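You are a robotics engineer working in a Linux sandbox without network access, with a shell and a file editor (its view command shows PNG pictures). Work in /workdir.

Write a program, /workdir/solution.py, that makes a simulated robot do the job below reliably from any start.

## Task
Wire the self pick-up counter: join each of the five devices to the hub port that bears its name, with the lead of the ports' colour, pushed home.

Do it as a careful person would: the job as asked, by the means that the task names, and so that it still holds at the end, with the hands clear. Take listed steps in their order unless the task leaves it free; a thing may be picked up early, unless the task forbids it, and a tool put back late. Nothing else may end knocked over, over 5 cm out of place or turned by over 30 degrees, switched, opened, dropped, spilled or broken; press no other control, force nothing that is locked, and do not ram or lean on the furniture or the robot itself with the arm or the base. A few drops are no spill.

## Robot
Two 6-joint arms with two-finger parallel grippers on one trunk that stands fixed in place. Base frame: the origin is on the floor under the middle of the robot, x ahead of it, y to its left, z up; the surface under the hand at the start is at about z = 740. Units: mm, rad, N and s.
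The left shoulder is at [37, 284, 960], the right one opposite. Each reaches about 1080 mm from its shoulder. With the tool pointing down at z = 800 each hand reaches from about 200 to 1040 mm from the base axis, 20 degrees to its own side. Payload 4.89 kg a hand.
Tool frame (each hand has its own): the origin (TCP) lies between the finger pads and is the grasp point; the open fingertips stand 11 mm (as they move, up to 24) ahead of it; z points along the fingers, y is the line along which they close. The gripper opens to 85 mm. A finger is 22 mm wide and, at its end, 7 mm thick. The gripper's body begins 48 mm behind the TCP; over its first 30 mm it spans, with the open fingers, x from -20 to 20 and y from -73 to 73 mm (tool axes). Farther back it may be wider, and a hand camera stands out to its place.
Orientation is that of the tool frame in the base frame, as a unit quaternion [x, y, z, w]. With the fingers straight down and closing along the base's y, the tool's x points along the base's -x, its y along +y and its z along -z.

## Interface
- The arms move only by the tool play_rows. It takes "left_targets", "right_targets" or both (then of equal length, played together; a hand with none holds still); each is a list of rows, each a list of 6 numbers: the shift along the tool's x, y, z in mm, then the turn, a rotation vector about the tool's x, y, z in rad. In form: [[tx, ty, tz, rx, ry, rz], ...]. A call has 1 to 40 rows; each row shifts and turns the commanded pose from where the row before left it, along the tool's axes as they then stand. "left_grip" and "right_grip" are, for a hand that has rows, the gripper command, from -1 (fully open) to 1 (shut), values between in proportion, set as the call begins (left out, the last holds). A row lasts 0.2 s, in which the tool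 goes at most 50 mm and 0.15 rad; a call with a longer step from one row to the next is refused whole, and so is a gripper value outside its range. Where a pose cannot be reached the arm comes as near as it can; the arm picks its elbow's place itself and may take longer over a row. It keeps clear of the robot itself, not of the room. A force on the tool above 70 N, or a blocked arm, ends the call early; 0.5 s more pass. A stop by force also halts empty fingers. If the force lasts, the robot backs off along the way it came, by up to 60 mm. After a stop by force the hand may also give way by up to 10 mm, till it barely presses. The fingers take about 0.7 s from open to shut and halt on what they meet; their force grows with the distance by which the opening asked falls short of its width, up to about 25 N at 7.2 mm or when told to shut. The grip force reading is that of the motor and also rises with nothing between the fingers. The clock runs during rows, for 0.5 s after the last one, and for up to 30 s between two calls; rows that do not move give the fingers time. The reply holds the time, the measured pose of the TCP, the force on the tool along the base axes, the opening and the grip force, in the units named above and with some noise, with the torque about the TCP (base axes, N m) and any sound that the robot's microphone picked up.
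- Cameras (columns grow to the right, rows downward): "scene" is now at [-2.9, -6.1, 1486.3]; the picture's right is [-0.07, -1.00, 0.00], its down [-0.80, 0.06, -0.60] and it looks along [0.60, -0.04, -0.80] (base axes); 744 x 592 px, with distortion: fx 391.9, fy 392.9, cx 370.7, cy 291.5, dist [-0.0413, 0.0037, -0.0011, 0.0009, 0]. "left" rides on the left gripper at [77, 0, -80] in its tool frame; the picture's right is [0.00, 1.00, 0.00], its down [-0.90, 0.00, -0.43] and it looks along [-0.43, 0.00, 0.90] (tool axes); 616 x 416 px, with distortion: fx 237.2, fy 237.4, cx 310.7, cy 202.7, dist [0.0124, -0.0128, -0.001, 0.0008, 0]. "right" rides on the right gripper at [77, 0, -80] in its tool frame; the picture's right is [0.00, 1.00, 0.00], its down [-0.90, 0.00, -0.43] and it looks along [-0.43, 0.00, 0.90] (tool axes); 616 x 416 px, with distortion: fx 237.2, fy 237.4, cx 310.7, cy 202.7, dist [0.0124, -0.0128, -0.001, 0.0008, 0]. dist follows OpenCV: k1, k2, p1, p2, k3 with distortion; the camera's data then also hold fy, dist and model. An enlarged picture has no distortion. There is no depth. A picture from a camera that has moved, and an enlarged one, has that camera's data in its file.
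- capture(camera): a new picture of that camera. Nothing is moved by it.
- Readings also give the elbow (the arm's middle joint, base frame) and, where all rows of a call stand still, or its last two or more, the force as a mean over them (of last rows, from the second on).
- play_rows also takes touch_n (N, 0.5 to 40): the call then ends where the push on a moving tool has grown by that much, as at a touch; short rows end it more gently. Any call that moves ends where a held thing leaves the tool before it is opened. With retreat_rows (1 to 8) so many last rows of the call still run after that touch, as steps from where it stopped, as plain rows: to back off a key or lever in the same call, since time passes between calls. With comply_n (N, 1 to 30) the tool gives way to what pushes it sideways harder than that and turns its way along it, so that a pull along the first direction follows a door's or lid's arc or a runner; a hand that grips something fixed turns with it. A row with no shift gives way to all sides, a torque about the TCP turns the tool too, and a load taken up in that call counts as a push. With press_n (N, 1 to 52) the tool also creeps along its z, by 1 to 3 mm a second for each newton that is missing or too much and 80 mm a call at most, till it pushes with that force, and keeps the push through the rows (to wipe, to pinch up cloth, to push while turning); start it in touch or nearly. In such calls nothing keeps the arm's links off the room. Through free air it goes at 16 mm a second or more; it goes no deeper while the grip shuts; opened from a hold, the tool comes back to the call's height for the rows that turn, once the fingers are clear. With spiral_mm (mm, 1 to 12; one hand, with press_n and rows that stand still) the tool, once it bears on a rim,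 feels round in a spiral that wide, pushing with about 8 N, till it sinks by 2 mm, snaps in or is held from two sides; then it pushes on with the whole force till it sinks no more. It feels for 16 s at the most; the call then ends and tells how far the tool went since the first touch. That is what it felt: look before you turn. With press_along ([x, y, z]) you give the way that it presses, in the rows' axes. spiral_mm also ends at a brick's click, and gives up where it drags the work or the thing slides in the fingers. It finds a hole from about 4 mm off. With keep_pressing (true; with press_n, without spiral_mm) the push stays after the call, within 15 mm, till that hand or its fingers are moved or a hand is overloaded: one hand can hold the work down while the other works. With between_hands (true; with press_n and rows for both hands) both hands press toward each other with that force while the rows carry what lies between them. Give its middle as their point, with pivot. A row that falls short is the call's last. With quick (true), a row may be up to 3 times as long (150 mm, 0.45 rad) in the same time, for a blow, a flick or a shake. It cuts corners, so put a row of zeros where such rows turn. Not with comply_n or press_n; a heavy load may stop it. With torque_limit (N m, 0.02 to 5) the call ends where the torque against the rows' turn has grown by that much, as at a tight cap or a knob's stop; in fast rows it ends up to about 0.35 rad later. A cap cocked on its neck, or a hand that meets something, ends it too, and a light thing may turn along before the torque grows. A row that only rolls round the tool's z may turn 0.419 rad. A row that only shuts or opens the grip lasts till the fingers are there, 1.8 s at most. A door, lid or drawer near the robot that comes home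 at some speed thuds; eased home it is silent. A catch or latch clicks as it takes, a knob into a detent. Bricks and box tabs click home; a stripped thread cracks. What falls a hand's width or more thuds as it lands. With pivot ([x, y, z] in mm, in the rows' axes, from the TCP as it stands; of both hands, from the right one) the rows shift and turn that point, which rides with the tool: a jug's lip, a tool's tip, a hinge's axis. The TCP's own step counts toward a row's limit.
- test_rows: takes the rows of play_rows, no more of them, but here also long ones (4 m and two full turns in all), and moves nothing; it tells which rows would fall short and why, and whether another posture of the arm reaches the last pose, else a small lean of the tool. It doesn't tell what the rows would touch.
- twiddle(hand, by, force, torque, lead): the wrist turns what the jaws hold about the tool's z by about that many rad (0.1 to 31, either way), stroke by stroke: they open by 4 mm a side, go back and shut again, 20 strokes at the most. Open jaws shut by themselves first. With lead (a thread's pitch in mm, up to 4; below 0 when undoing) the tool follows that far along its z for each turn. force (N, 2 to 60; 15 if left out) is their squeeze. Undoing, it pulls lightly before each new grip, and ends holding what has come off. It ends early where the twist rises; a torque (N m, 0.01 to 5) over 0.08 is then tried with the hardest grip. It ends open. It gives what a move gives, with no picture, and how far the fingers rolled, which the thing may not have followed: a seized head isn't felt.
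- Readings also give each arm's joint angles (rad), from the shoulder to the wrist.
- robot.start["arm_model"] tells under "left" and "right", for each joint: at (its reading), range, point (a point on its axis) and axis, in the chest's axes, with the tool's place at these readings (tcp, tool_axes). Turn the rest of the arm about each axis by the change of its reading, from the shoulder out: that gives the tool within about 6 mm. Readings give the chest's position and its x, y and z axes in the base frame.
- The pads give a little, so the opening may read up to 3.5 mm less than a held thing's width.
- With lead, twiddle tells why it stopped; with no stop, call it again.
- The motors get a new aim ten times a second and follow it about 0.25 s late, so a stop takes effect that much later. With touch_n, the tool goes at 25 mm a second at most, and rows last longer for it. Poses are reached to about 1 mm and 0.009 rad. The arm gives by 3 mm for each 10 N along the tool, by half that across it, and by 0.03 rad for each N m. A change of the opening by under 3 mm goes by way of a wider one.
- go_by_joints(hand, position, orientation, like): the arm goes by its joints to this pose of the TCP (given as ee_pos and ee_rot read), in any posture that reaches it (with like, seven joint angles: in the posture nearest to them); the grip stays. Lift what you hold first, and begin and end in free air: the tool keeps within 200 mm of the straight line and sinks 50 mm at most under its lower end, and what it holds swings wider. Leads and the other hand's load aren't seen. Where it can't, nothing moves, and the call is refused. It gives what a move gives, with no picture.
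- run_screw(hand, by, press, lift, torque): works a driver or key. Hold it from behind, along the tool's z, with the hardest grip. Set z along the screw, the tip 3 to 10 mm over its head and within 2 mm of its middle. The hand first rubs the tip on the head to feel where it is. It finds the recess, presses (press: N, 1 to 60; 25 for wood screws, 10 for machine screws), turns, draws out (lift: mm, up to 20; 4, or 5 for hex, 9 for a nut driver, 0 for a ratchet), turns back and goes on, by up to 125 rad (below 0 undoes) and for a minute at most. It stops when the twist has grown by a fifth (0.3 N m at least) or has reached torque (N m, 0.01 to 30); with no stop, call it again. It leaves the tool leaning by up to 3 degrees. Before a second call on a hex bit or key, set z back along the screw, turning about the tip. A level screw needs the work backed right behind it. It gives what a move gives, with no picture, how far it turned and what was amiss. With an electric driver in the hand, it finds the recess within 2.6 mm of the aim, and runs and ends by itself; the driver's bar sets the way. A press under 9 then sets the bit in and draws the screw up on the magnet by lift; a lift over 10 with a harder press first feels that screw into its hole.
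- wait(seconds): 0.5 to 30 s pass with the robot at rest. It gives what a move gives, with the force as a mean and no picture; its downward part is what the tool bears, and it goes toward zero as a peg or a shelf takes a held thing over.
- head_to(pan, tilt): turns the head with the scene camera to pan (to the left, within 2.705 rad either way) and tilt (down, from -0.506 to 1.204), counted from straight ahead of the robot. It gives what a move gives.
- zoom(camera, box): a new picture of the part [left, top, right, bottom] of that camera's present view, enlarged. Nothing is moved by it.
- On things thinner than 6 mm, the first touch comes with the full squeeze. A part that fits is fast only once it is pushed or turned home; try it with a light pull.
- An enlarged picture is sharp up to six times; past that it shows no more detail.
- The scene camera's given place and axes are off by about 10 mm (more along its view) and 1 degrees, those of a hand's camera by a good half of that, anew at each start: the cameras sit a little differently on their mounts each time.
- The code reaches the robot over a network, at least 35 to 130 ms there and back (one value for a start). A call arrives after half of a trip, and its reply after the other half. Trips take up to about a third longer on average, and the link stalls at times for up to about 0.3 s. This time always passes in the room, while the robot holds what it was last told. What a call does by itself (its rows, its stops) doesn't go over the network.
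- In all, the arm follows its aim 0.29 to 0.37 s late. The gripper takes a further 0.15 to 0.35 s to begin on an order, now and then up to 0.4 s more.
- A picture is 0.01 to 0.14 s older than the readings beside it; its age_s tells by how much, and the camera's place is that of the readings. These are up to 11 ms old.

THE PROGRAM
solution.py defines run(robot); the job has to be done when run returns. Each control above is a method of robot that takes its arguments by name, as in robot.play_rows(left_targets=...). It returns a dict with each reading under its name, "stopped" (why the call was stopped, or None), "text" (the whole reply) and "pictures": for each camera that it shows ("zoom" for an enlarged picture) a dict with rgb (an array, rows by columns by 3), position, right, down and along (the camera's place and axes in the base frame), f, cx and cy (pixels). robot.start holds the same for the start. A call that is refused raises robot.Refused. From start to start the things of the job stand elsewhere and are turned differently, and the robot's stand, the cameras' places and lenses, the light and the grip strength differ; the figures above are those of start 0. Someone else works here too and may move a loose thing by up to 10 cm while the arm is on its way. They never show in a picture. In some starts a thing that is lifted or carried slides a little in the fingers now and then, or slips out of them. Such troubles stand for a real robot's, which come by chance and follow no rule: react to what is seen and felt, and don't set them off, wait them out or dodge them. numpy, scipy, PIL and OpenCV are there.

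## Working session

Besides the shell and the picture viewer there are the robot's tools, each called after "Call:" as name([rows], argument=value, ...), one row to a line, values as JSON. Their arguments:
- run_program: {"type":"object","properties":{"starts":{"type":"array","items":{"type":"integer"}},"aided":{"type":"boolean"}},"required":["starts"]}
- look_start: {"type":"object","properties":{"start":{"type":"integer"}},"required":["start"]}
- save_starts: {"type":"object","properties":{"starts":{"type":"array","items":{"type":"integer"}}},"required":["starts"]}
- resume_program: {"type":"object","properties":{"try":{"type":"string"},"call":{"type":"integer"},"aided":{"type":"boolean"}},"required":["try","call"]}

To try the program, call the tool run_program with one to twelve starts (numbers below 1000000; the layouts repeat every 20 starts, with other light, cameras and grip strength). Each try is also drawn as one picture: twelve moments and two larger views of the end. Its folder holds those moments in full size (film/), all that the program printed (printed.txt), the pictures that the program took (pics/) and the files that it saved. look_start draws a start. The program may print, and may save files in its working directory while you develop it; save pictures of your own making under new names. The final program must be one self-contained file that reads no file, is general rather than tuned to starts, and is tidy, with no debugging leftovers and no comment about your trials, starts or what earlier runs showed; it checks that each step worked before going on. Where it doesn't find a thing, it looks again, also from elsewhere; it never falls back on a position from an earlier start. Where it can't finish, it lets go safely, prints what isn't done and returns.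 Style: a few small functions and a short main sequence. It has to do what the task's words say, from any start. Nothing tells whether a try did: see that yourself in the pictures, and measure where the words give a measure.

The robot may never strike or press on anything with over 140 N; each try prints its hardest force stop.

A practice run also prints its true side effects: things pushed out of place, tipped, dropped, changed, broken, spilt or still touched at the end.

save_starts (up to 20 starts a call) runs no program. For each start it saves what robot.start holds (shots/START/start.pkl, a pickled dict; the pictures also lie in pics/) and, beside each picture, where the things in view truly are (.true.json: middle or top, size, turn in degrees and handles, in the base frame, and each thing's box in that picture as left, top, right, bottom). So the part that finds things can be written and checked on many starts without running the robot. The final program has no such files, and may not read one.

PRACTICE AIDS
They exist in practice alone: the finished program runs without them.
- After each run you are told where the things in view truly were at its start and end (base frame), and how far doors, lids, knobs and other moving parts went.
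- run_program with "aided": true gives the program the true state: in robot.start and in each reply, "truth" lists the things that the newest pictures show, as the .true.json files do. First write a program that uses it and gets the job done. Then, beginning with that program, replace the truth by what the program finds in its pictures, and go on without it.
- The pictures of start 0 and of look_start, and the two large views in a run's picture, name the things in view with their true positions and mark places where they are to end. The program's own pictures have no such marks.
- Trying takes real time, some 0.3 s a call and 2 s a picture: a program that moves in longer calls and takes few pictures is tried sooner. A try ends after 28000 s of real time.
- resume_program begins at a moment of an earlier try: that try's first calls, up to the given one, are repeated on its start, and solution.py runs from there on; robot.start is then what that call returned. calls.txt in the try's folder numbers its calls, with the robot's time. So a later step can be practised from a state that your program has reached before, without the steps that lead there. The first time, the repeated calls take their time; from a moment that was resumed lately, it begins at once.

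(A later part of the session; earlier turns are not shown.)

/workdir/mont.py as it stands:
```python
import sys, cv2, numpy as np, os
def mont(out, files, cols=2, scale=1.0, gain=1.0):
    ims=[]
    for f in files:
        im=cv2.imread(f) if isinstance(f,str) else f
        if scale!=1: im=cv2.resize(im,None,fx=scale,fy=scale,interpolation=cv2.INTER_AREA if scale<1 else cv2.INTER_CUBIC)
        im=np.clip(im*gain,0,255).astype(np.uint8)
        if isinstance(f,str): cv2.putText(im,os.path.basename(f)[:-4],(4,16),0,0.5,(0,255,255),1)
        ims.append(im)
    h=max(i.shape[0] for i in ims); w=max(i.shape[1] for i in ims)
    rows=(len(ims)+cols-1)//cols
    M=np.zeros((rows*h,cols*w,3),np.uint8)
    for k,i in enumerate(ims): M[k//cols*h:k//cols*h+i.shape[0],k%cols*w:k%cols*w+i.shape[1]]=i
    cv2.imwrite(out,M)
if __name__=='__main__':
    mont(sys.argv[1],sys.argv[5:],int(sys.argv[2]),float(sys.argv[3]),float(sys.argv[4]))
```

View /workdir/tmp/a.png

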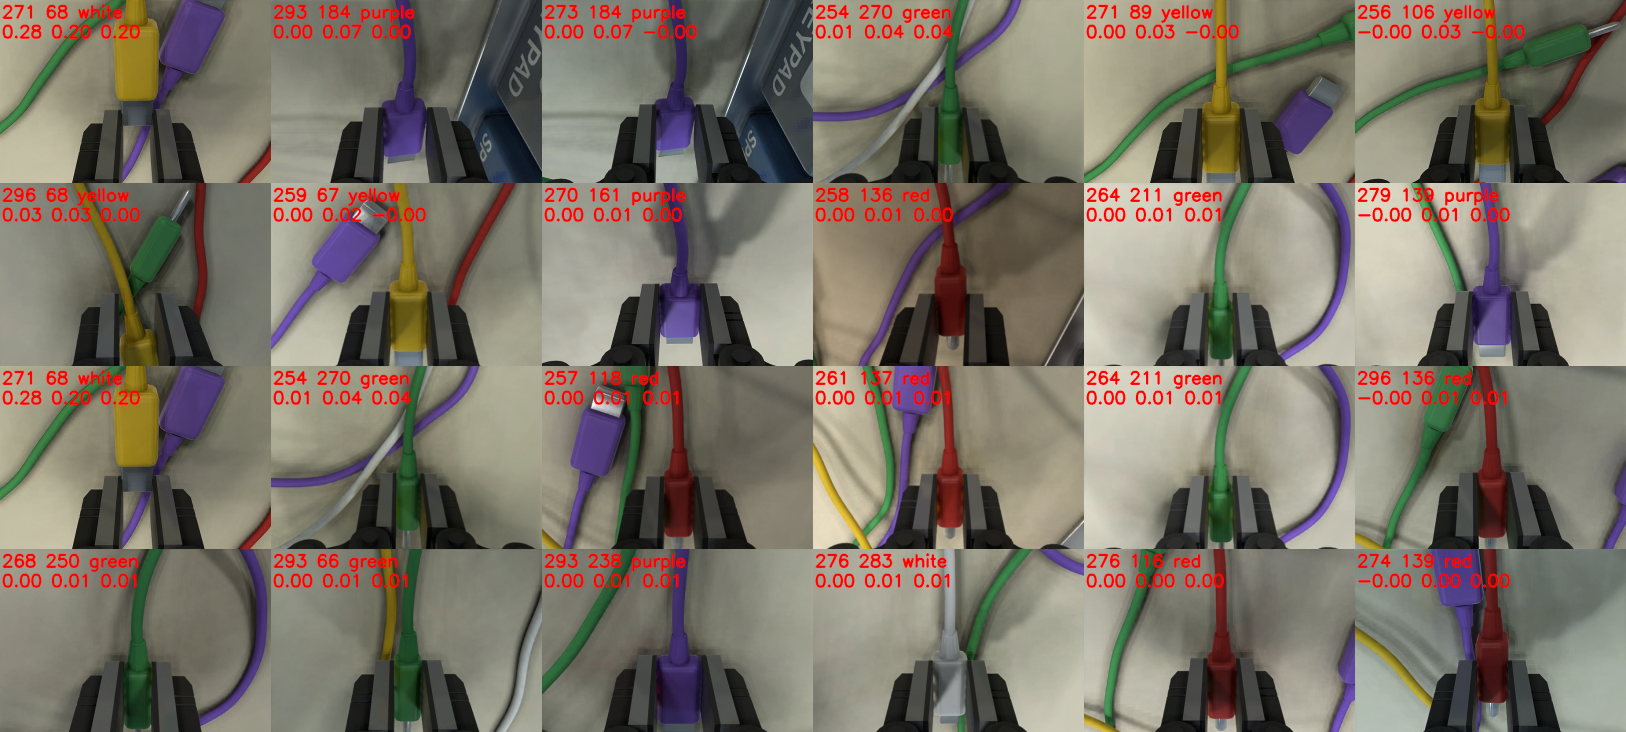

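```bash
cd /workdir; ls; md5sum solution.py tmp/final_d.py; wc -l src/*; cat src/g_main*
```

```text
b.sh
ba1.py
base.py
build.sh
cl.py
cz.py
dev.py
e1.py
e2.py
e3.py
e4.py
ed.py
f.sh
fin.py
l.sh
lg.py
lr.sh
m1.py
m2.py
m3.py
mo.py
mont.py
pics
pz.py
res.py
runs
shots
solution.py
src
start0
t1.py
t10.py
t11.py
t12.py
t13.py
t14.py
t15.py
t16.py
t17.py
t18.py
t19.py
t2.py
t20.py
t21.py
t22.py
t23.py
t24.py
t25.py
t26.py
t27.py
t28.py
t29.py
t3.py
t30.py
t31.py
t32.py
t33.py
t34.py
t4.py
t5.py
t6.py
t7.py
t8.py
t9.py
tmp
zm.py
af2195d0e3ff7c21bb767b71a23394ce  solution.py
af2195d0e3ff7c21bb767b71a23394ce  tmp/final_d.py
   78 src/a_head.py
  158 src/b_arm.py
   36 src/c_colour.py
  139 src/d_rack.py
  150 src/e_plug.py
  309 src/f_hand.py
  183 src/g_main.py
   79 src/x_aided.py
   43 src/x_exp.py
   10 src/x_fault.py
   22 src/x_reach.py
   36 src/x_ret.py
   38 src/x_roll.py
    8 src/x_snag.py
   23 src/x_stuck.py
    8 src/x_survey.py
   60 src/z_dev.py
 1380 total
# ---------------------------------------------------------------- looking over the table

def is_empty(views, rack, index):
    """Whether a port is in view and has no plug of its colour."""
    colour, along = PORTS[index]
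    width, height, _ = PLUGS[colour]
    points = plane_grid(rack.point(18, along, PORT_RISE + height / 2), rack.left, rack.inward, width - 6, 12, 1.)
    shares = [lead_maps(picture.sample(points), table_colour(picture, rack.point(130, along, 0)))[colour].mean()
              for picture, _ in views if picture.shows(points).all()]
    return max(shares, default=1) <= .5


def overlook(arms, rack, out, shift):
    """A picture of each half of the table, with the point under the hand that took it; the left one first."""
    views, room = {}, True
    for arm in sorted(arms, key=lambda arm: arm.side * arm.place[1]):
        middle = rack.point(out, arm.side * 205 - 20 + shift, 0)
        room = room and arm.travel(middle + 310 * UP, rack.yaw)
        views[arm.name] = arm.look((118, 0, 503, 260)), middle
    return [views[name] for name in HANDS]


def survey(arms, rack, seated, shift):
    """Returns the ports that still hold their plugs, the loose plugs, and the crossings of leads."""
    views = overlook(arms, rack, 145, shift)
    seated = {index for index in seated if not is_empty(views, rack, index)}
    colours = {colour for index, (colour, _) in enumerate(PORTS) if index not in seated}
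    seen = [plug for picture, middle in views for plug in spot_plugs(picture, rack, middle, 600, colours, seated)]
    plugs = []
    for plug in sorted(seen, key=lambda plug: plug.doubt):
        if all(other.colour != plug.colour or np.linalg.norm(other.place - plug.place) > 22 for other in plugs):
            plugs.append(plug)
    return seated, plugs, {pair for picture, middle in views for pair in spot_crossings(picture, rack, middle)}


def standing_out(arms, rack, seated):
    """The ports whose plugs, seen from straight above, are in but not home."""
    (left, _), (right, _) = overlook(arms, rack, -45, 0)
    return {index for index in seated
            if lag(left if PORTS[index][1] > -20 else right, seated_plug(rack, index), 0, (-4, 12), 90)[0] > 1.9}


# ---------------------------------------------------------------- the job

def choose_plug(rack, plugs, crossings, tries):
    """Yellow, then red, then the leads to the right from the rack outward, but an upper one before a lower one and
    one at the table's edge before its neighbour. A lead's outer plug goes first, unless it is hard to take."""
    covered = {lower for upper, lower in crossings if upper not in LEFT_LEADS}
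    on_top = {upper for upper, lower in crossings if lower in LEFT_LEADS} - {lower for _, lower in crossings}

    def cost(plug):
        lane = np.mean([rack.locate(other.place)[0] for other in plugs if other.colour == plug.colour])
        order = -1 if plug.colour in on_top else 2 + min(lane, 220 - lane / 10) / 100 + 2 * (plug.colour in covered)
        order = LEFT_LEADS.index(plug.colour) if plug.colour in LEFT_LEADS else order
        ahead = outward(plug.colour) * rack.locate(plug.place)[1]
        trouble = .3 * plug.cover + .1 * tries(plug) + 30 * max(0, plug.doubt - .4)
        return order + .25 * (ahead < 0) - .0006 * max(ahead, 0) + trouble

    return min((plug for plug in plugs if tries(plug) < MOST_TRIES), key=cost, default=None)


def arm_for(arms, side, plan):
    """The first arm, beginning on that side, for which plan finds a way, and that way. The other arm is parked."""
    for arm, other in (arms, arms[::-1])[::1 if side > 0 else -1]:
        way = park(other) and plan(arm)
        if way:
            return arm, way
    return None, None


def bring_in(arms, rack, seated, plug, tries):
    """Rakes a plug that can't be taken where it lies towards the middle of the table."""
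    arm, stops = arm_for(arms, plug.place[1], lambda arm: plan_rake(arm, rack, seated, plug, tries))
    if arm:
        rake(arm, rack, stops)


def deliver(arm, rack, plug, hold, index, stops):
    """Carries the held plug through stops and plugs it in, or else puts it down; returns the ports it filled."""
    if not lies_on_side(arm, plug) and arm.carry(*stops) and plug_in(arm, rack, plug, hold, index):
        return {index}
    if arm.read('opening') > 5:
        put_down(arm, rack)
    return set()


def wire(arms, rack, seated, rough, tries):
    """Tries to put one loose plug into its port, or else to make it easier to take; returns the ports now filled."""
    _, side, _ = plan_carry(rack, seated, rough)
    arm, _ = arm_for(arms, side, lambda arm: reachable_grasp(arm, rack, seated, rough))
    plug, picture = inspect(arm, rack, seated, rough) if arm else (rough, None)
    grasp = arm and plug and reachable_grasp(arm, rack, seated, plug)
    if grasp:
        hold = pick(arm, plug, grasp, *plan_landing(rack, seated, plug, grasp, picture, tries))
        if hold and lies_on_side(arm, plug):
            roll_over(arm, next(other for other in arms if other is not arm), rack, plug, hold)
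        if hold:
            index, _, stops = plan_carry(rack, seated, plug)
            seated = seated | deliver(arm, rack, plug, hold, index, [arm.aim + 40 * UP, *stops])
        let_go(arm, rack, plug)
    elif plug:
        bring_in(arms, rack, seated, plug, tries)
    return seated


def lay_afresh(arms, rack, seated, index, lane):
    """Brings back the free end of a lead: pulls its other plug, lays the lead down anew and plugs that in again."""
    plug = seated_plug(rack, index)
    stops = plan_lay(rack, plug.colour, plug.place, True, lane)
    over = plug.place + 20 * UP, pointing_down(rack.yaw)
    arm, _ = arm_for(arms, outward(plug.colour), lambda arm: arm.reaches(over, *stops))
    if arm:
        hold = take_seated(arm, rack, index)
        if hold and arm.move(arm.aim - 30 * rack.inward, step=3):
            seated = seated | deliver(arm, rack, plug, hold, device_port(plug.colour), stops)
        let_go(arm, rack, plug)
    return seated


def press_again(arms, rack, index):
    """Pushes a plug that stands in its port home."""
    plug = seated_plug(rack, index)
    arm, _ = arm_for(arms, plug.place[1], lambda arm: arm.reaches((plug.place + 20 * UP, pointing_down(rack.yaw))))
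    if arm:
        if take_seated(arm, rack, index):
            push_home(arm, rack, arm.aim)
        let_go(arm, rack, plug)


def wire_all(arms, rack, seated):
    """Takes one plug after another, looking over the table each time, and finishes a lead before it begins the next;
    returns the ports that hold their plugs."""
    failed, hung, crossings, stalled = [], [], set(), 0

    def tries(plug):
        alone = any(PORTS[index][0] == plug.colour for index in seated)
        return sum(other.colour == plug.colour and (alone or np.linalg.norm(other.place - plug.place) < 70)
                   for other in failed)

    for _ in range(MOST_ROUNDS):
        seated, plugs, seen = survey(arms, rack, seated, (0, 45, -45)[stalled % 3])
        crossings = {pair for pair in crossings | seen if not any(PORTS[index][0] in pair for index in seated)}
        half_done = next((index for index in seated
                          if mate(index) not in seated and hung.count(index) < len(HANG_LANES)), None)
        wanted = [plug for plug in plugs if half_done is None or plug.colour == PORTS[half_done][0]]
        plug = choose_plug(rack, wanted, crossings, tries)
        if half_done is not None and stalled > (2 if plug else 0):
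            seated = lay_afresh(arms, rack, seated, half_done, HANG_LANES[hung.count(half_done)])
            hung, failed, stalled = hung + [half_done], [], 0
        elif plug:
            before, seated = seated, wire(arms, rack, seated, plug, tries(plug))
            failed = [other for other in failed + [plug] if seated == before or other.colour != plug.colour]
            stalled = stalled + 1 if seated == before else 0
        elif len(seated) == len(PORTS) or stalled > 2:
            break
        else:
            stalled += 1
    return seated


def report(home):
    missing = [f'{colour} at the {"hub" if index in HUB else "device"}'
               for index, (colour, _) in enumerate(PORTS) if index not in home]
    print('Not plugged home: ' + ', '.join(missing) if missing else 'All five leads are plugged in.')


def run(robot):
    arms = [Arm(robot, name) for name in HANDS]
    rack = find_rack(robot, arms)
    if rack is None:
        print('Not done: the ports were not found, and no lead is plugged in.')
        return
    seated, loose = set(), set()
    for _ in range(MOST_CHECKS):
        for index in loose:
            press_again(arms, rack, index)
        seated = wire_all(arms, rack, seated)
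        loose = standing_out(arms, rack, seated)
        if len(seated - loose) == len(PORTS):
            break
    for arm in arms:
        park(arm)
    report(seated - loose)
```

```bash
cd /workdir; cat src/f_hand*; cat src/z_dev*
```

```text
# ---------------------------------------------------------------- planning

def gripper_outline(opening):
    """Points on the gripper in the tool frame, from its half sizes at heights over the fingertips."""
    finger = opening / 2
    heights = [0, 6, 7, 38, 45, 60, 95, 130]
    widths = [finger + 7, finger + 7, finger + 14, finger + 14, 40 + finger / 2, 52, 67, 67]
    depths = [11, 11, 11, 11, 14, 20, 20, 20]
    return np.array([[x * np.interp(t, heights, depths), y * np.interp(t, heights, widths), FINGER_REACH - t]
                     for t in np.r_[heights, np.arange(3, 130, 4)] for x in (-1, 0, 1) for y in np.linspace(-1, 1, 9)])


def is_clear(rack, seated, place, axes, opening):
    """Whether the gripper can come down to a pose without touching the devices, their plugs or the things beside."""
    points = place + gripper_outline(opening) @ axes.T
    (out, along), rise = rack.locate(points), points[:, 2] - rack.table_z
    hits = (out < 2) & (along > RACK_SPAN[0]) & (along < RACK_SPAN[1]) & (rise < RACK_HEIGHT)
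    hits |= (along < MAT[1]) & (rise < RACK_HEIGHT)
    for index in seated:
        hits |= (out < BLOCK + BOOT + 3) & (np.abs(along - PORTS[index][1]) < 11) & (rise < PORT_RISE + 9)
    return not hits.any()


def pose_on_table(rack, point, axes, opening, least=1.8):
    """The pose with the fingertips at point, drawn back along the fingers as far as the table demands."""
    place = point - FINGER_REACH * axes[:, 2]
    lowest = (place + gripper_outline(opening) @ axes.T)[:, 2].min()
    return place - max(0, rack.table_z + least - lowest) / -axes[2, 2] * axes[:, 2], axes


def plan_grasp(rack, seated, plug, tilt):
    """A grasp with the camera behind the plug, if need be leaning a little sideways off an obstacle."""
    opening = plug.shape.width + 10
    for lean, back in product((0, .09, -.09, .17, -.17), (3, 7)):
        axes = pointing_down(plug.yaw, tilt - plug.pose[4]) @ turn([1, 0, 0], lean)
        tips = plug.place - back * plug.axes[:, 0] + (plug.shape.height / 2 - 2) * axes[:, 2]
        pose = pose_on_table(rack, tips, axes, opening, 1 if lean else 1.8)
        if is_clear(rack, seated, *pose, opening):
            return pose
    return None


def plan_rake(arm, rack, seated, plug, tries):
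    """The poses by which this arm's shut fingers reach behind a plug and draw it towards the table's middle."""
    way = 1 if rack.locate(plug.place)[0] < 130 else -1
    yaw = rack.yaw + np.copysign(np.pi / 2, np.sin(plug.yaw - rack.yaw))
    axes = turn(rack.left, -.6 * way) @ pointing_down(yaw)
    backs, gaps = ([30, 45, 15, 0], (26, 20, 14)) if way > 0 else ([8, 30, 0], (34, 26, 20, 14))
    for stroke, back, gap in product((85, 55, 35), np.roll(backs, -tries), gaps):
        out, along = rack.locate(plug.place - back * heading(plug.yaw))
        place, _ = pose_on_table(rack, rack.point(max(out - way * gap, 7), along, 0), axes, 0)
        end = place - way * stroke * rack.inward
        stops = [(point, axes) for point in (place + 110 * UP, place, end, end + 110 * UP)]
        if all(is_clear(rack, seated, point, axes, 0) for point in np.linspace(place, end, 9)) and arm.reaches(*stops):
            return stops
    return None


def read_clutter(picture, plug):
    """What lies at each mm along a plug, from 63 mm behind its middle to 57 mm ahead: whether another lead crosses
    there, and how much cable and how much of a thicker thing lie beside it."""
    width, _, tip = plug.shape
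    along = heading(plug.yaw)
    points = plane_grid(plug.place + 3 * UP - 3 * along, along, heading(plug.yaw + np.pi / 2), 120, width + 32, 1.)
    maps = lead_maps(picture.sample(points), table_colour(picture, plug.place, 120))
    maps['white'][16:-16, 76:int(80 + tip)] = 0  # the plug's own metal tip
    anything, sides = np.max(list(maps.values()), axis=0), np.r_[:14, -14:0]

    def crosses(match):
        goes_on = np.convolve(match[sides[5:-5]].mean(axis=0), np.ones(15), 'same') > 1
        return goes_on & (match[19:-19].mean(axis=0) > .35)

    across = np.any([crosses(match) for colour, match in maps.items() if colour != plug.colour], axis=0)
    across[:49] &= maps[plug.colour][14:-14, :49].sum(axis=0) < 2.5  # but not under the plug's own cable
    thick = cv2.morphologyEx(anything, cv2.MORPH_OPEN, np.ones((8, 8)))
    return across, anything[sides[5:-5]].mean(axis=0), thick[sides].mean(axis=0)


def plan_landing(rack, seated, plug, grasp, picture, tries):
    """How far along the plug the fingers come down to miss what lies across it, how far they stay up so as not
    to catch a cable beside it, and how far they then draw it back so that its tip lifts nothing."""
    (place, axes), (width, _, tip) = grasp, plug.shape
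    across, beside, thick = read_clutter(picture, plug)
    clutter = np.convolve(across + beside + 5 * thick, np.ones(27), 'same')
    shifts = [shift for shift in range(-44, 45, 2)
              if is_clear(rack, seated, place + shift * heading(plug.yaw), axes, width + 10)]
    second = any(PORTS[index][0] == plug.colour for index in seated)

    def cost(shift):
        trapped = 3 * across[47:60 + shift].sum() * (shift > 0) + 6 * second * across[27:min(71 + shift, 60)].sum()
        return clutter[60 + shift] + trapped + abs(shift) / 12 + tries ** 2 * np.sin(shift / 9 + 2 * tries)

    landing = min(shifts, key=cost)
    covered = np.flatnonzero(across[:int(80 + tip)] & (np.arange(80 + tip) >= min(47, 60 + landing)))
    withdrawal = min(100 + tip - covered[0], 4 - min(shifts)) if covered.size else 0
    clearance = (place + FINGER_REACH * axes[:, 2])[2] - rack.table_z
    crowded = landing or beside[47:74].max() > .08
    return landing, max(0, 5.3 - clearance) if crowded else 0, withdrawal


def plan_lay(rack, colour, start, hang, lane=HANG_LANES[0]):
    """The poses that take a lead's first plug from start to its device. The lead is drawn out from under the others
    and, with hang, lifted and laid down afresh. The plug turns low over the table, so that the cable doesn't twist."""
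    way, along = outward(colour), PORTS[device_port(colour)][1]
    far = DRAW_LEFT if way > 0 else DRAW_RIGHT
    stops = [(lane, far, height, 1) for height in ((150, 230, 150) if colour == 'green' else (150,))]
    if hang:
        stops = [(lane, rack.locate(start)[1], 150, 0), *stops]
        stops += [(lane, far - way * back, height, 1)
                  for back, height in ((340, 535), (340, 480), (225, 375), (85, 205), (0, 140))]
    stops += [(100, .9 * far + .1 * along, 130, .3), (60, .55 * far + .45 * along, 100, 0), (50, along, 80, 0)]
    return [(rack.point(*place), pointing_down(rack.yaw + way * turned * np.pi / 2)) for *place, turned in stops]


def plan_fold(rack, plug, index):
    """The poses that take a lead's second plug to its port. The arc is the higher, the more slack it makes,
    so that the cable folds instead of pushing."""
    other_end = rack.port(mate(index))
    slack = np.linalg.norm(plug.place - other_end) - np.linalg.norm(rack.port(index) - other_end)
    height = np.clip(85 + .55 * slack, 125, 220)
    along = (rack.locate(plug.place)[1] + PORTS[index][1]) / 2
    return [(rack.point(100, along, height), pointing_down((rack.yaw + plug.yaw) / 2)),
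            (rack.point(50, PORTS[index][1], .45 * height + 60), pointing_down(rack.yaw))]


def plan_carry(rack, seated, plug):
    """The port for a plug, the side of the hand that suits best, and the poses on the way there."""
    index, side = device_port(plug.colour), outward(plug.colour)
    if index not in seated and mate(index) not in seated:
        points_inward = side * heading(plug.yaw) @ rack.left < -.3
        return index, side, plan_lay(rack, plug.colour, plug.place, hang=points_inward)
    index = mate(index) if index in seated else index
    return index, plug.place[1] + rack.port(index)[1], plan_fold(rack, plug, index)


def reachable_grasp(arm, rack, seated, plug):
    """The most upright grasp by which this arm can take a plug all the way to its port, or None."""
    index, _, stops = plan_carry(rack, seated, plug)
    grasps = filter(None, (plan_grasp(rack, seated, plug, tilt) for tilt in TILTS))
    return next(((place, axes) for place, axes in grasps
                 if arm.reaches((place + 95 * UP, axes), place - 8 * rack.inward, place + 55 * UP, *stops,
                                rack.point(17, PORTS[index][1], 55))), None)


# ---------------------------------------------------------------- handling a plug

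def inspect(arm, rack, seated, rough):
    """Looks at a plug from its side and from above; returns its pose and the picture from above, or None."""
    axes = pointing_down(rough.yaw)
    over = rough.place + axes @ [-70, 0, -143]
    beside = 100 * np.copysign(1, axes[:, 1] @ (rack.point(150, 0, 0) - rough.place)) * axes[:, 1]
    pictures = []
    for place in (over + beside, over):
        arm.move((place, axes), rest=2, opening=85)
        pictures.append(arm.look_at(rough.place))
    found = spot_plugs(pictures[1], rack, rough.place, 130, [rough.colour], seated)
    plug = found and fit_plug(pictures, rack, found[0])
    if not plug or plug.doubt > .16:
        return None, None
    plug.yaw = np.unwrap([rough.yaw, plug.yaw])[1]  # so that the wrist turns back the way it came
    return plug, pictures[1]


def rise(arm, rack):
    """Goes straight up until the fingers are clear of the devices."""
    arm.move(np.r_[arm.aim[:2], max(arm.aim[2], rack.table_z + 125)], step=20)


def rake(arm, rack, stops):
    """Sets the shut fingers on the table, farther out if they meet a cable by the rack, and draws them along."""
    over, (start, _), (end, _), _ = stops
    if arm.move(over, opening=0) and arm.move(start + 25 * UP, step=10):
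        if not arm.move(start, step=5, touch_n=5) and (end - start) @ rack.inward < 0:
            start = start + .14 * (end - start)
            arm.move(arm.aim + 6 * UP, start + 12 * UP, step=6)
            arm.move(start, step=5, touch_n=5)
        arm.move(arm.aim + end - start + UP, step=5, touch_n=15)
    rise(arm, rack)


def close_in(arm, plug, grasp, landing):
    """Brings the open fingers down around a plug, pushing aside what lies across it; tells whether they got there."""
    (place, axes), along = grasp, heading(plug.yaw)
    start = place + landing * along
    arm.move((start + 95 * UP, axes), opening=plug.shape.width + 10)
    arm.move((start + 22 * UP, axes), step=10)
    if np.linalg.norm(arm.place - start - 22 * UP) > 8:
        return False
    arm.move(start, step=5, touch_n=10)
    if arm.place[2] > start[2] + 4:
        return False
    if landing:
        arm.move(place - 5 * np.sign(landing) * along, place, step=4, touch_n=12)
    return True


def pick(arm, plug, grasp, landing, shallow, withdrawal):
    """Takes a plug and lifts it a little. Returns its place and direction in the tool frame, or None if the fingers
    hold anything other than just the plug."""
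    (width, height, _), along = plug.shape, heading(plug.yaw)
    if not close_in(arm, plug, (grasp[0] + shallow * UP, grasp[1]), landing):
        return None
    arm.grip(0)
    offset, direction = hold_of(arm, plug)
    drawn_back = arm.aim - withdrawal * along
    arm.move(arm.aim + 3 * UP, drawn_back + 3 * UP, drawn_back + 14 * UP, step=6)
    if height - 1.5 < arm.read('opening') < width + .95:
        roll = np.pi / 2 * lies_on_side(arm, plug)
        held = Plug(plug.colour, np.r_[arm.place + arm.axes @ offset, plug.pose[3:5], roll])
        slid, hidden = lag(arm.look_at(held.place - 20 * along), held, 22, (-22, 16), 45)
        if abs(slid) < 8 and hidden < .2:
            return offset - slid * direction * (slid < -3), direction
    arm.move(arm.aim - 12 * UP, step=7)
    return None


def hold_of(arm, plug):
    """A plug's place and direction in the tool frame, once the fingers have centred it."""
    return (plug.place - arm.place) @ arm.axes * [1, 0, 1], plug.axes[:, 0] @ arm.axes


def levelled(hold, yaw):
    """The tool's axes at which the held plug lies level and points towards yaw."""
    _, direction = hold
    return pointing_down(yaw, np.arctan2(direction[2], -direction[0]))


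def lies_on_side(arm, plug):
    width, height, _ = plug.shape
    return width > height and arm.read('opening') < (width + height) / 2


def put_down(arm, rack):
    """Lowers the held plug onto the table in front of the rack."""
    point = rack.point(105, np.clip(rack.locate(arm.place)[1], -380, 300), 5)
    place, axes = pose_on_table(rack, point, pointing_down(rack.yaw), arm.read('opening') + 10)
    arm.carry((place + 70 * UP, axes))
    arm.move((place, axes), step=5, touch_n=4)


def roll_over(arm, helper, rack, plug, hold):
    """For a plug that is held by its top and bottom: the other hand takes its tip and rolls it by a quarter, while
    this one opens and shuts again. The hands meet in a V, since a wrist that lies level may lock."""
    yaw, pitch = rack.yaw + helper.side * np.pi / 2, .75
    middle = rack.point(150, np.clip(rack.locate(plug.place)[1], -80, 80), 170)
    axes, facing = levelled(hold, yaw) @ turn([0, 1, 0], -pitch), pointing_down(yaw, pitch - np.pi / 2)
    tip, near, away = (middle - (BLOCK / 2 + FINGER_REACH + gap) * facing[:, 2] for gap in (1.5, 24, 80))
    over = middle, pointing_down(rack.yaw)
    if not arm.carry(arm.aim + 50 * UP, over, (middle - axes @ hold[0], axes)):
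        return
    if helper.move((away, facing), step=25, opening=24) and helper.move(near, step=12, rest=1):
        helper.move(tip, step=4, touch_n=3)
        helper.grip(0)
        if helper.read('opening') > 1:
            arm.grip(plug.shape.width + 12)
            helper.move((helper.aim, facing @ turn(UP, helper.side * np.pi / 2)), rest=1)
            arm.grip(0)
        helper.grip(24)
        helper.move(away, step=12)
    park(helper)
    arm.move(over)


def push_home(arm, rack, home):
    """Pushes the held plug along its port to the tool's place home and on; tells whether it snapped in."""
    still_pressing = arm.move(home + 10 * rack.inward, step=1.2, touch_n=22)
    snapped = arm.heard('snap')
    if still_pressing:
        arm.move(arm.aim + min(0, arm.read('force') @ rack.inward + 3) / 3.3 * rack.inward, step=2)
    return snapped


def plug_in(arm, rack, plug, hold, index):
    """Brings the held plug down in front of its port and pushes it in, feeling for the hole if need be."""
    axes = levelled(hold, rack.yaw)
    home = seated_plug(rack, index).place - axes @ hold[0]
    before = home - (plug.shape.tip + 5) * rack.inward
    if not (arm.carry((before - 12 * rack.inward, axes)) and arm.move(before, step=4, rest=1)):
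        return False
    snapped = push_home(arm, rack, home)
    if not snapped and arm.read('opening') > 5:
        arm.move(arm.aim - 2 * rack.inward, step=2)
        arm.move(rest=3, press_n=24, press_along=(rack.inward @ axes).tolist(), spiral_mm=6)
        snapped = arm.heard('snap')
    if not snapped:
        arm.move(arm.aim - 30 * rack.inward, step=4)
    return snapped


def take_seated(arm, rack, index):
    """Grips a plug in its port; returns its place and direction in the tool frame, or None."""
    plug = seated_plug(rack, index)
    width, height, _ = plug.shape
    place = plug.place - 3 * rack.inward + (FINGER_REACH + 2 - height / 2) * UP
    arm.move((place + 95 * UP, pointing_down(rack.yaw)), opening=width + 10)
    arm.move(place + 22 * UP, step=10)
    if arm.move(place, step=5, touch_n=6):
        arm.grip(0)
        arm.move(rest=2)
        if abs(arm.read('opening') - width) < 1.2:
            return hold_of(arm, plug)
    return None


def let_go(arm, rack, plug):
    arm.grip(max(arm.read('opening') + 4, plug.shape.width + 9))
    rise(arm, rack)




import pickle as _pickle
_LOG = []
def log(*args):
    line = ' '.join(str(a) for a in args)
    with open('log.txt', 'a') as f: f.write('[%d] %s\n' % (len(_LOG), line))
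def heard(reply):
    return [l for l in reply['text'].split('\n') if l.startswith('heard')]
class Spy:
    def __init__(self, robot):
        self._r = robot; self.start = robot.start; self.Refused = robot.Refused; self.last = robot.start
        np.set_printoptions(suppress=True, linewidth=200)
    def __getattr__(self, name):
        fn = getattr(self._r, name)
        def call(**kw):
            r = fn(**kw); self.last = r
            _LOG.append(name)
            with open('calls.pkl', 'ab') as f: _pickle.dump((name, kw, {k: v for k, v in r.items()}), f)
            if 'spiral_mm' in kw: log('  spiral', heard(r))
            elif heard(r) and heard(r) != ['heard: snap']: log('      ', name, heard(r))
            if r.get('stopped') and 'as was asked' not in r['stopped']: log('       STOP', r['stopped'])
            if name == 'play_rows' and 'out of reach' in r['text']: log('       SHORT', r['text'][r['text'].index('out of reach') + 45:].split('\n')[0])
            return r
        return call
def _wrap(name, before=None, after=None):
    fn = globals()[name]
    def call(*a, **k):
        if before: before(*a)
        r = fn(*a, **k)
        if after: after(r, *a)
        return r
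    globals()[name] = call
_run, _S = run, {}
def run(robot): _run(Spy(robot))
def _rack(r, robot, arms):
    if r: _pickle.dump((r.pose, [a.mount for a in arms]), open('calib.pkl', 'wb'))
_wrap('find_rack', after=_rack)
_wrap('adjust', after=lambda r, arms, views, rack, finder, tol: tol < 1 and log('rack', r[0].pose.round(3), 'good', min(sum(e < 1.5 for s, _, e in r[1] if s is a) for a in arms), len(r[1]), np.percentile([m[2] for m in r[1]] or [0], [50, 90, 100]).round(2)))
_wrap('survey', after=lambda r, arms, rack, *a: log('SURVEY', sorted(r[0]), 'over:' + ','.join(u[0] + l[0] for u, l in r[2]), ' '.join('%s(%d,%d,%d d%.2f%s)' % (p.colour[0], *rack.locate(p.place), np.degrees(p.yaw), p.doubt, ' c%.2f' % p.cover if p.cover > .03 else '') for p in r[1])))
_wrap('wire', before=lambda arms, rack, seated, rough, tries: log('PLUG', rough.colour, np.round(rack.locate(rough.place)), 'tries', tries, (plan_carry(rack, seated, rough)[0], 'D' * (len(plan_carry(rack, seated, rough)[2]) > 7))))
_wrap('lay_afresh', before=lambda arms, rack, seated, index, lane: log('PLUG', 'hang', index))
_wrap('press_again', before=lambda arms, rack, index: log('PLUG', 'press', index))
_wrap('inspect', after=lambda r, arm, rack, *a: log('  fit %s %s z%.1f ypr %s doubt %.3f' % (arm.name, np.round(rack.locate(r[0].place), 1), r[0].place[2] - rack.table_z, np.degrees(r[0].pose[3:]).round(), r[0].doubt) if r[0] else '  fit: nothing seen'))
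_wrap('plan_landing', after=lambda r, *a: log('  down', r[0], round(r[1], 1), 'W%d' % r[2] if r[2] else '') or (r[0] and log('  ploughed')))
_wrap('close_in', after=lambda r, *a: r or log('  blocked'))
_wrap('pick', after=lambda r, arm, *a: log('  grip', arm.read('opening')) or r or log('  rejected'))
_wrap('lag', after=lambda r, pic, plug, front, *a: log('  slid %.1f' % r[0], 'HIDDEN %.2f' % r[1] if r[1] > .1 else '') if front else _S.setdefault('gaps', []).append(round(float(r[0]), 1)))
_wrap('standing_out', after=lambda *a: log('GAPS', _S.pop('gaps', [])))
_wrap('push_home', after=lambda r, arm, rack, home: log('  push', (arm.place - home).round(1), 'SNAP' if r else ''))
_wrap('take_seated', after=lambda r, arm, *a: log('  took', arm.read('opening')))
_wrap('rake', after=lambda *a: log('  raked'))
_wrap('roll_over', before=lambda arm, *a: log('  ONSIDE', arm.read('opening')), after=lambda r, arm, *a: log('  rolled', arm.read('opening')))
_carry = Arm.carry
def _logged_carry(self, *stops):
    r = _carry(self, *stops)
    if not r: log('  CARRYSTOP', self.place, self.read('force'), self.reply['stopped'], self.read('opening'))
    return r
Arm.carry = _logged_carry
_wrap('put_down', after=lambda r, arm, *a: log('  PUTDOWN', arm.place, arm.read('force')))
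```

```bash
cd /workdir; cat src/e_plug*; cat t33.py; cat t32.py
```

```text
# ---------------------------------------------------------------- loose plugs

class Plug:
    """A plug's pose: its block's middle, then yaw, pitch and roll. Its x axis points to the tip."""

    def __init__(self, colour, pose, doubt=0., cover=0.):
        self.colour, self.shape, self.pose = colour, PLUGS[colour], np.array(pose, float)
        self.place, self.yaw = self.pose[:3], self.pose[3]
        self.axes = Rotation.from_euler('ZYX', self.pose[3:]).as_matrix()
        self.doubt, self.cover = doubt, cover

    def parts(self):
        return [self.place + part @ self.axes.T for part in plug_parts(self.colour)]


@lru_cache(maxsize=None)
def plug_parts(colour):
    """The corners of the convex parts that show a lead's colour: block, boot, cable stub, and a white one's tip."""
    width, height, tip = PLUGS[colour]
    signs = np.array(list(product((-1, 1), repeat=3)))
    ring = np.array([[0, np.cos(angle), np.sin(angle)] for angle in np.arange(8) * np.pi / 4])
    block = np.concatenate([signs * (np.array([BLOCK, width, height]) / 2 - ROUNDING * (1 - way / np.linalg.norm(way)))
                            for way in (signs[1:] + 1) / 2])
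    boot = np.r_[3.8 * ring - [BLOCK / 2 - 2, 0, 0], 2.9 * ring - [BLOCK / 2 + BOOT, 0, 0]]
    stub = np.r_[2.2 * ring - [BLOCK / 2 + BOOT - 2, 0, 0], 2.2 * ring - [BLOCK / 2 + BOOT + 5, 0, 0]]
    blade = signs * [tip / 2 + 1, 4, 1.5] + [BLOCK / 2 + tip / 2 - 1, 0, 0]
    return [block, boot, stub] + [blade] * (colour == 'white')


def outside(corners, pixels):
    """How far pixels lie outside the convex hull of corners; below zero within it."""
    hull = corners[cv2.convexHull(corners.astype(np.float32), returnPoints=False)[:, 0]]
    normals = (np.roll(hull, -1, axis=0) - hull)[:, ::-1] * [1, -1]
    normals /= np.linalg.norm(normals, axis=1, keepdims=True) + 1e-9
    return (pixels @ normals.T - (hull * normals).sum(axis=1)).max(axis=-1)


@lru_cache(maxsize=None)
def plug_templates(colour, step):
    """For each of YAWS, weights for the inside of a plug seen from above, its block alone, and the ring around it."""
    masks = []
    for yaw in YAWS:
        grid = plane_grid(np.zeros(3), heading(0), heading(np.pi / 2), 63, 63, step).reshape(-1, 3) @ turn(UP, yaw)
        distances = [outside(part[:, :2], grid[:, :2]) for part in plug_parts(colour)]
        nearest = np.min(distances, axis=0)
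        masks.append([nearest < -.5, distances[0] < -1, (nearest > 2) & (nearest < 7) & (grid[:, 0] > -26)])
    return (masks / np.sum(masks, axis=2, keepdims=True)).astype(np.float32).transpose(1, 2, 0)


def seated_plug(rack, index):
    return Plug(PORTS[index][0], np.r_[rack.point(BLOCK / 2, PORTS[index][1], PORT_RISE), rack.yaw, 0, 0])


def spot_plugs(picture, rack, middle, size, colours, seated):
    """Roughly finds the loose plugs in a square around middle, the surest first."""
    step, reach = 1.5, 21
    points = plane_grid(np.r_[middle[:2], rack.table_z + 7], heading(0), heading(np.pi / 2), size, size, step)
    out, along = rack.locate(points)
    shown = picture.shows(points) & (out > 0)
    near = shown & (out < 70)
    for index in seated:
        corners = picture.project(np.concatenate(seated_plug(rack, index).parts()))
        shown[near] &= outside(corners, picture.project(points[near])) > 2
    allowed = shown & (out > 14) & (out < MAT[0]) & (along > MAT[1]) & (along < MAT[2])
    maps = lead_maps(picture.sample(points), table_colour(picture, middle, .6 * size))
    plugs = []
    for colour in colours:
        own, other = (match * shown for match in own_and_other(maps, colour))
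        cells = allowed & (cv2.blur(own, (9, 9)) > .25) & (cv2.blur(np.maximum(own, other), (7, 7)) > .6)
        own, other = (sliding_window_view(np.pad(match, reach), (2 * reach + 1,) * 2)[cells]
                      .reshape(-1, (2 * reach + 1) ** 2) for match in (own, np.minimum(other, 1 - own)))
        inner, block, ring = plug_templates(colour, step)
        scores, covers, places = (2 * own + other) @ inner - 1.5 * own @ ring - 1, other @ block, points[cells]
        while scores.size and scores.max() > .3:
            cell, yaw = np.unravel_index(scores.argmax(), scores.shape)
            plugs.append(Plug(colour, np.r_[places[cell], YAWS[yaw], 0, 0], 1 - scores.max(), covers[cell, yaw]))
            scores[np.linalg.norm(places - places[cell], axis=1) < 22] = 0
    return sorted(plugs, key=lambda plug: plug.doubt)


def fit_plug(pictures, rack, rough):
    """Fits a plug's outline to pictures from two places; its doubt is the share of the outline that stays empty."""
    colour, (width, height, _) = rough.colour, rough.shape

    def patches(step):
        for picture in pictures:
            points = plane_grid(rough.place, heading(rough.yaw), heading(rough.yaw + np.pi / 2), 64, 40, step)
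            scale = picture.f / np.linalg.norm(rough.place - picture.place)
            rgb = picture.sample(points, cv2.GaussianBlur(picture.rgb, (0, 0), .4 * step * scale))
            own, other = own_and_other(lead_maps(rgb, table_colour(picture, rough.place, 120)), colour)
            yield picture, picture.project(points), own, 1 - cv2.dilate(other, np.ones((3, 3))), scale

    def misfits(pose, views, softness):
        parts, rows = Plug(colour, pose).parts(), []
        if colour == 'white':  # its lower sides take on the table's tint
            parts[0][:, 2] = np.maximum(parts[0][:, 2], parts[0][:, 2].max() - WHITE_TOP)
        for picture, pixels, own, weight, scale in views:
            distance = np.min([outside(picture.project(part), pixels) for part in parts], axis=0)
            rows.append(((expit(-distance / scale / softness) - own) * weight).ravel())
        return np.concatenate(rows + [[(pose[2] - rack.table_z - height / 2) / 6, 3 * pose[4], np.sin(pose[5])]])

    def refine(pose, views, softness):
        return least_squares(misfits, pose, args=(views, softness), x_scale=[1, 1, 1, .05, .05, .1],
                             ftol=1e-3, max_nfev=25)

    coarse = list(patches(1.2))
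    fits = [refine(rough.pose + [0, 0, 0, flip, 0, roll], coarse, .45) for flip in (0, np.pi) for roll in (.1, 1.4)]
    fit = refine(min(fits, key=lambda fit: fit.cost).x, list(patches(.5)), .25)
    return Plug(colour, fit.x, np.sum(np.maximum(fit.fun[:-3], 0) ** 2) * .5 ** 2 / (len(pictures) * BLOCK * width))


def lag(picture, plug, front, span, table_behind):
    """How far a plug lies behind its pose, within span, by its outline from its boot to front; and how much of its
    block another lead hides. Deep shadows count neither way."""
    step, ahead, side = .4, plug.axes[:, 0], heading(plug.yaw + np.pi / 2)
    middle, width, length = plug.place + (front - 28) / 2 * ahead, plug.shape.width + 2, front + 28
    pixels = picture.project(plane_grid(middle, side, -ahead, width, length, step))
    distances = [outside(picture.project(part), pixels) for part in plug.parts()]
    searched = plane_grid(middle - np.mean(span) * ahead, side, -ahead, width + 8, length + np.ptp(span), step)
    rgb, table = picture.sample(searched), table_colour(picture, plug.place - table_behind * ahead, 2 * table_behind)
    own, other = own_and_other(lead_maps(rgb, table), plug.colour)
    unsure = np.maximum(other, np.clip(3.5 - 5 * rgb.max(axis=-1) / table.max(), 0, 1))
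    outline, block = np.float32(np.min(distances, axis=0) < 0), np.float32(distances[0] < distances[0].min() / 3)
    misfit = cv2.matchTemplate(np.maximum(own, unsure / 2), outline, cv2.TM_SQDIFF)
    best = np.unravel_index(misfit.argmin(), misfit.shape)
    return span[0] + step * best[0], cv2.matchTemplate(other, block / block.sum(), cv2.TM_CCORR)[best]


def spot_crossings(picture, rack, middle):
    """Pairs (upper, lower) of leads that cross: the upper one fills a gap between two pieces of the lower one."""
    points = plane_grid(middle + 4 * UP, rack.left, rack.inward, 480, 270, 1.)
    maps = lead_maps(picture.sample(points), table_colour(picture, middle))
    lines = [cv2.line(np.zeros((41, 41), np.uint8), (0, 20 - rise), (40, 20 + rise), 1) for rise in range(-20, 21, 2)]

    def bridged(mask):
        return np.any([cv2.morphologyEx(np.uint8(mask), cv2.MORPH_CLOSE, line) for line in lines], axis=0)

    def long_pieces(match):
        mask = cv2.morphologyEx(np.uint8(match > .5), cv2.MORPH_OPEN, np.ones((2, 2)))
        _, labels, boxes, _ = cv2.connectedComponentsWithStats(mask)
        return [labels == label for label in np.flatnonzero((boxes[:, 2] > 32) & (boxes[:, 4] > 150))[1:]]

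    pieces, pairs = {colour: long_pieces(match) for colour, match in maps.items()}, set()
    for lower, own in pieces.items():
        if len(own) > 1:
            gaps = bridged(np.any(own, axis=0)) & ~np.any([bridged(piece) for piece in own], axis=0)
            pairs |= {(upper, lower) for upper in pieces if sum(piece[gaps].sum() for piece in pieces[upper]) > 18}
    return pairs


from t32 import *
def lag2(picture, plug, front, span, table_behind, wide=8):
    step, ahead, side = .4, plug.axes[:, 0], heading(plug.yaw + np.pi / 2)
    middle, width, length = plug.place + (front - 28) / 2 * ahead, plug.shape.width + 2, front + 28
    pixels = picture.project(plane_grid(middle, side, -ahead, width, length, step))
    distances = [outside(picture.project(part), pixels) for part in plug.parts()]
    searched = plane_grid(middle - np.mean(span) * ahead, side, -ahead, width + wide, length + np.ptp(span), step)
    rgb, table = picture.sample(searched), table_colour(picture, plug.place - table_behind * ahead, 2 * table_behind)
    maps=lead_maps(rgb, table)
    own, other = own_and_other(maps, plug.colour)
    unsure = np.maximum(other, np.clip(3.5 - 5 * rgb.max(axis=-1) / table.max(), 0, 1))
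    outline, block = np.float32(np.min(distances, axis=0) < 0), np.float32(distances[0] < distances[0].min() / 3)
    misfit = cv2.matchTemplate(np.maximum(own, unsure / 2), outline, cv2.TM_SQDIFF)
    best = np.unravel_index(misfit.argmin(), misfit.shape)
    full=np.float32(distances[0]<0); tinted=np.max([maps[c] for c in TINTS if c!=plug.colour],axis=0)
    m=lambda a,b: float(cv2.matchTemplate(a, b / b.sum(), cv2.TM_CCORR)[best])
    return span[0] + step * best[0], step*best[1]-wide/2, m(other,block), m(other,full), m(tinted,full), m(own,outline)
def ends(run):
    rack,C=checks(run); out=[]
    for z,l,r in C:
        v=np.array([lag2(l if PORTS[i][1]>-20 else r,seated_plug(rack,i),0,(-4,12),90)[:2] for i in range(10)])
        v[:5]-=np.median(v[:5],axis=0); v[5:]-=np.median(v[5:],axis=0); out.append((run,z,v))
    return out
def grips(run):
    rack,m=calib(run); out=[]
    for z,j in zooms(run)[11:]:
        d=json.load(open(j))
        if d['position'][2]>900: continue
        d=data(j); best=None
        for mount in m:
            p=pic(d,mount); cam=np.array([[0,1,0],[-.9,0,-.43],[-.43,0,.9]]).T; cam/=np.linalg.norm(cam,axis=0)
            R=p.carrier[1]@cam.T; tcp=p.carrier[0]-R@[77,0,-80]; yaw=np.arctan2(-R[1,0],-R[0,0])
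            for c in PLUGS:
                r=lag2(p,Plug(c,np.r_[tcp+R@[-3,0,FINGER_REACH-PLUGS[c].height/2+3],yaw,0,0]),22,(-22,16),45)
                if best is None or r[-1]>best[1][-1]: best=(c,r)
        out.append((run,z,j,*best))
    return out
if __name__=='__main__':
    import multiprocessing as mp
    P=mp.Pool(2); E=sum(P.map(ends,RUNS),[])
    V=np.array([e[2] for e in E]); print('lag',np.sort(V[...,0].ravel())[-8:].round(1),'side',np.sort(np.abs(V[...,1]).ravel())[-8:].round(1),'norm',np.sort(np.linalg.norm(V,axis=2).ravel())[-8:].round(1))
    for run,z,v in E:
        if np.linalg.norm(v,axis=1).max()>1.5: print(run,z,v.T.round(1).tolist())
    G=sum(P.map(grips,RUNS[10:]),[]); pickle.dump(G,open('tmp/grips.pkl','wb')); print(len(G))
    G.sort(key=lambda g:-g[4][3]); ims=[]
    for g in G[:24]:
        im=cv2.imread(g[2]); cv2.putText(im,'%s %d %s'%(g[0][-3:],g[1],g[3]),(4,40),0,1.3,(0,255,255),3); cv2.putText(im,'%.2f %.2f %.2f'%g[4][2:5],(4,85),0,1.3,(0,255,255),3); ims.append(im)
    mont('tmp/a.png',ims,6,.42,1.2)
import glob, json, sys, os, pickle
from mont import mont
exec(''.join(open(f'/workdir/src/{n}.py').read() for n in 'a_head b_arm c_colour d_rack e_plug f_hand g_main'.split()))
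np.set_printoptions(suppress=True,linewidth=200)
class A:
    def __init__(s): s.mount=s.given_mount=np.zeros(6)
def zooms(run):
    L=[l.split() for l in open(f'runs/{run}/calls.txt')]
    Z=[int(l[0]) for l in L if l[3]=='zoom']
    return list(zip(Z,sorted(glob.glob(f'runs/{run}/pics/*_zoom.json'),key=lambda p:int(p.split('/')[-1].split('_')[0]))))
def data(j):
    d=json.load(open(j)); d['rgb']=cv2.imread(j[:-4]+'png')[...,::-1]; return d
def pic(d,mount):
    R=Rotation.from_matrix(np.column_stack([d['right'],d['down'],d['along']])).as_matrix()
    return Picture(d,(np.array(d['position']),R),mount)
def calib(run):
    f=f'tmp/cal_{run}.pkl'
    if not os.path.exists(f):
        Z=zooms(run); rack=spot_rack(pic(data(Z[0][1]),np.zeros(6))); arms=[A(),A()]
        views=[(arms[i//5],pic(data(Z[1+i][1]),np.zeros(6))) for i in range(10)]
        for finder, tolerance in ((port_by_colour, 3), (port_by_colour, 3), (port_by_edges, 1), (port_by_edges, .5)):
            rack,m=adjust(arms,views,rack,finder,tolerance)
        pickle.dump((rack.pose,[a.mount for a in arms]),open(f,'wb'))
    p,m=pickle.load(open(f,'rb')); return Rack(p),m
def checks(run):
    rack,m=calib(run); out=[]
    Z=[(z,j) for z,j in zooms(run)[11:] if (lambda p: p[2]>1100 and rack.locate(np.array(p))[0]<60)(json.load(open(j))['position'])]
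    for a,b in zip(Z[::2],Z[1::2]):
        r,l=sorted((data(a[1]),data(b[1])),key=lambda d:d['position'][1]); out.append((a[0],pic(l,m[0]),pic(r,m[1])))
    return rack,out
def one(run):
    rack,C=checks(run)
    return [(run,z,np.round([lag(l if PORTS[i][1]>-20 else r,seated_plug(rack,i),0,(-4,12),90)[0] for i in range(10)],1)) for z,l,r in C]
RUNS=[d.split('/')[1] for p in ('054','057','060','061') for d in sorted(glob.glob(f'runs/{p}*'))]
if __name__=='__main__':
    import multiprocessing as mp
    for r in mp.Pool(2).map(one,RUNS):
        for x in r: print(*x)
```

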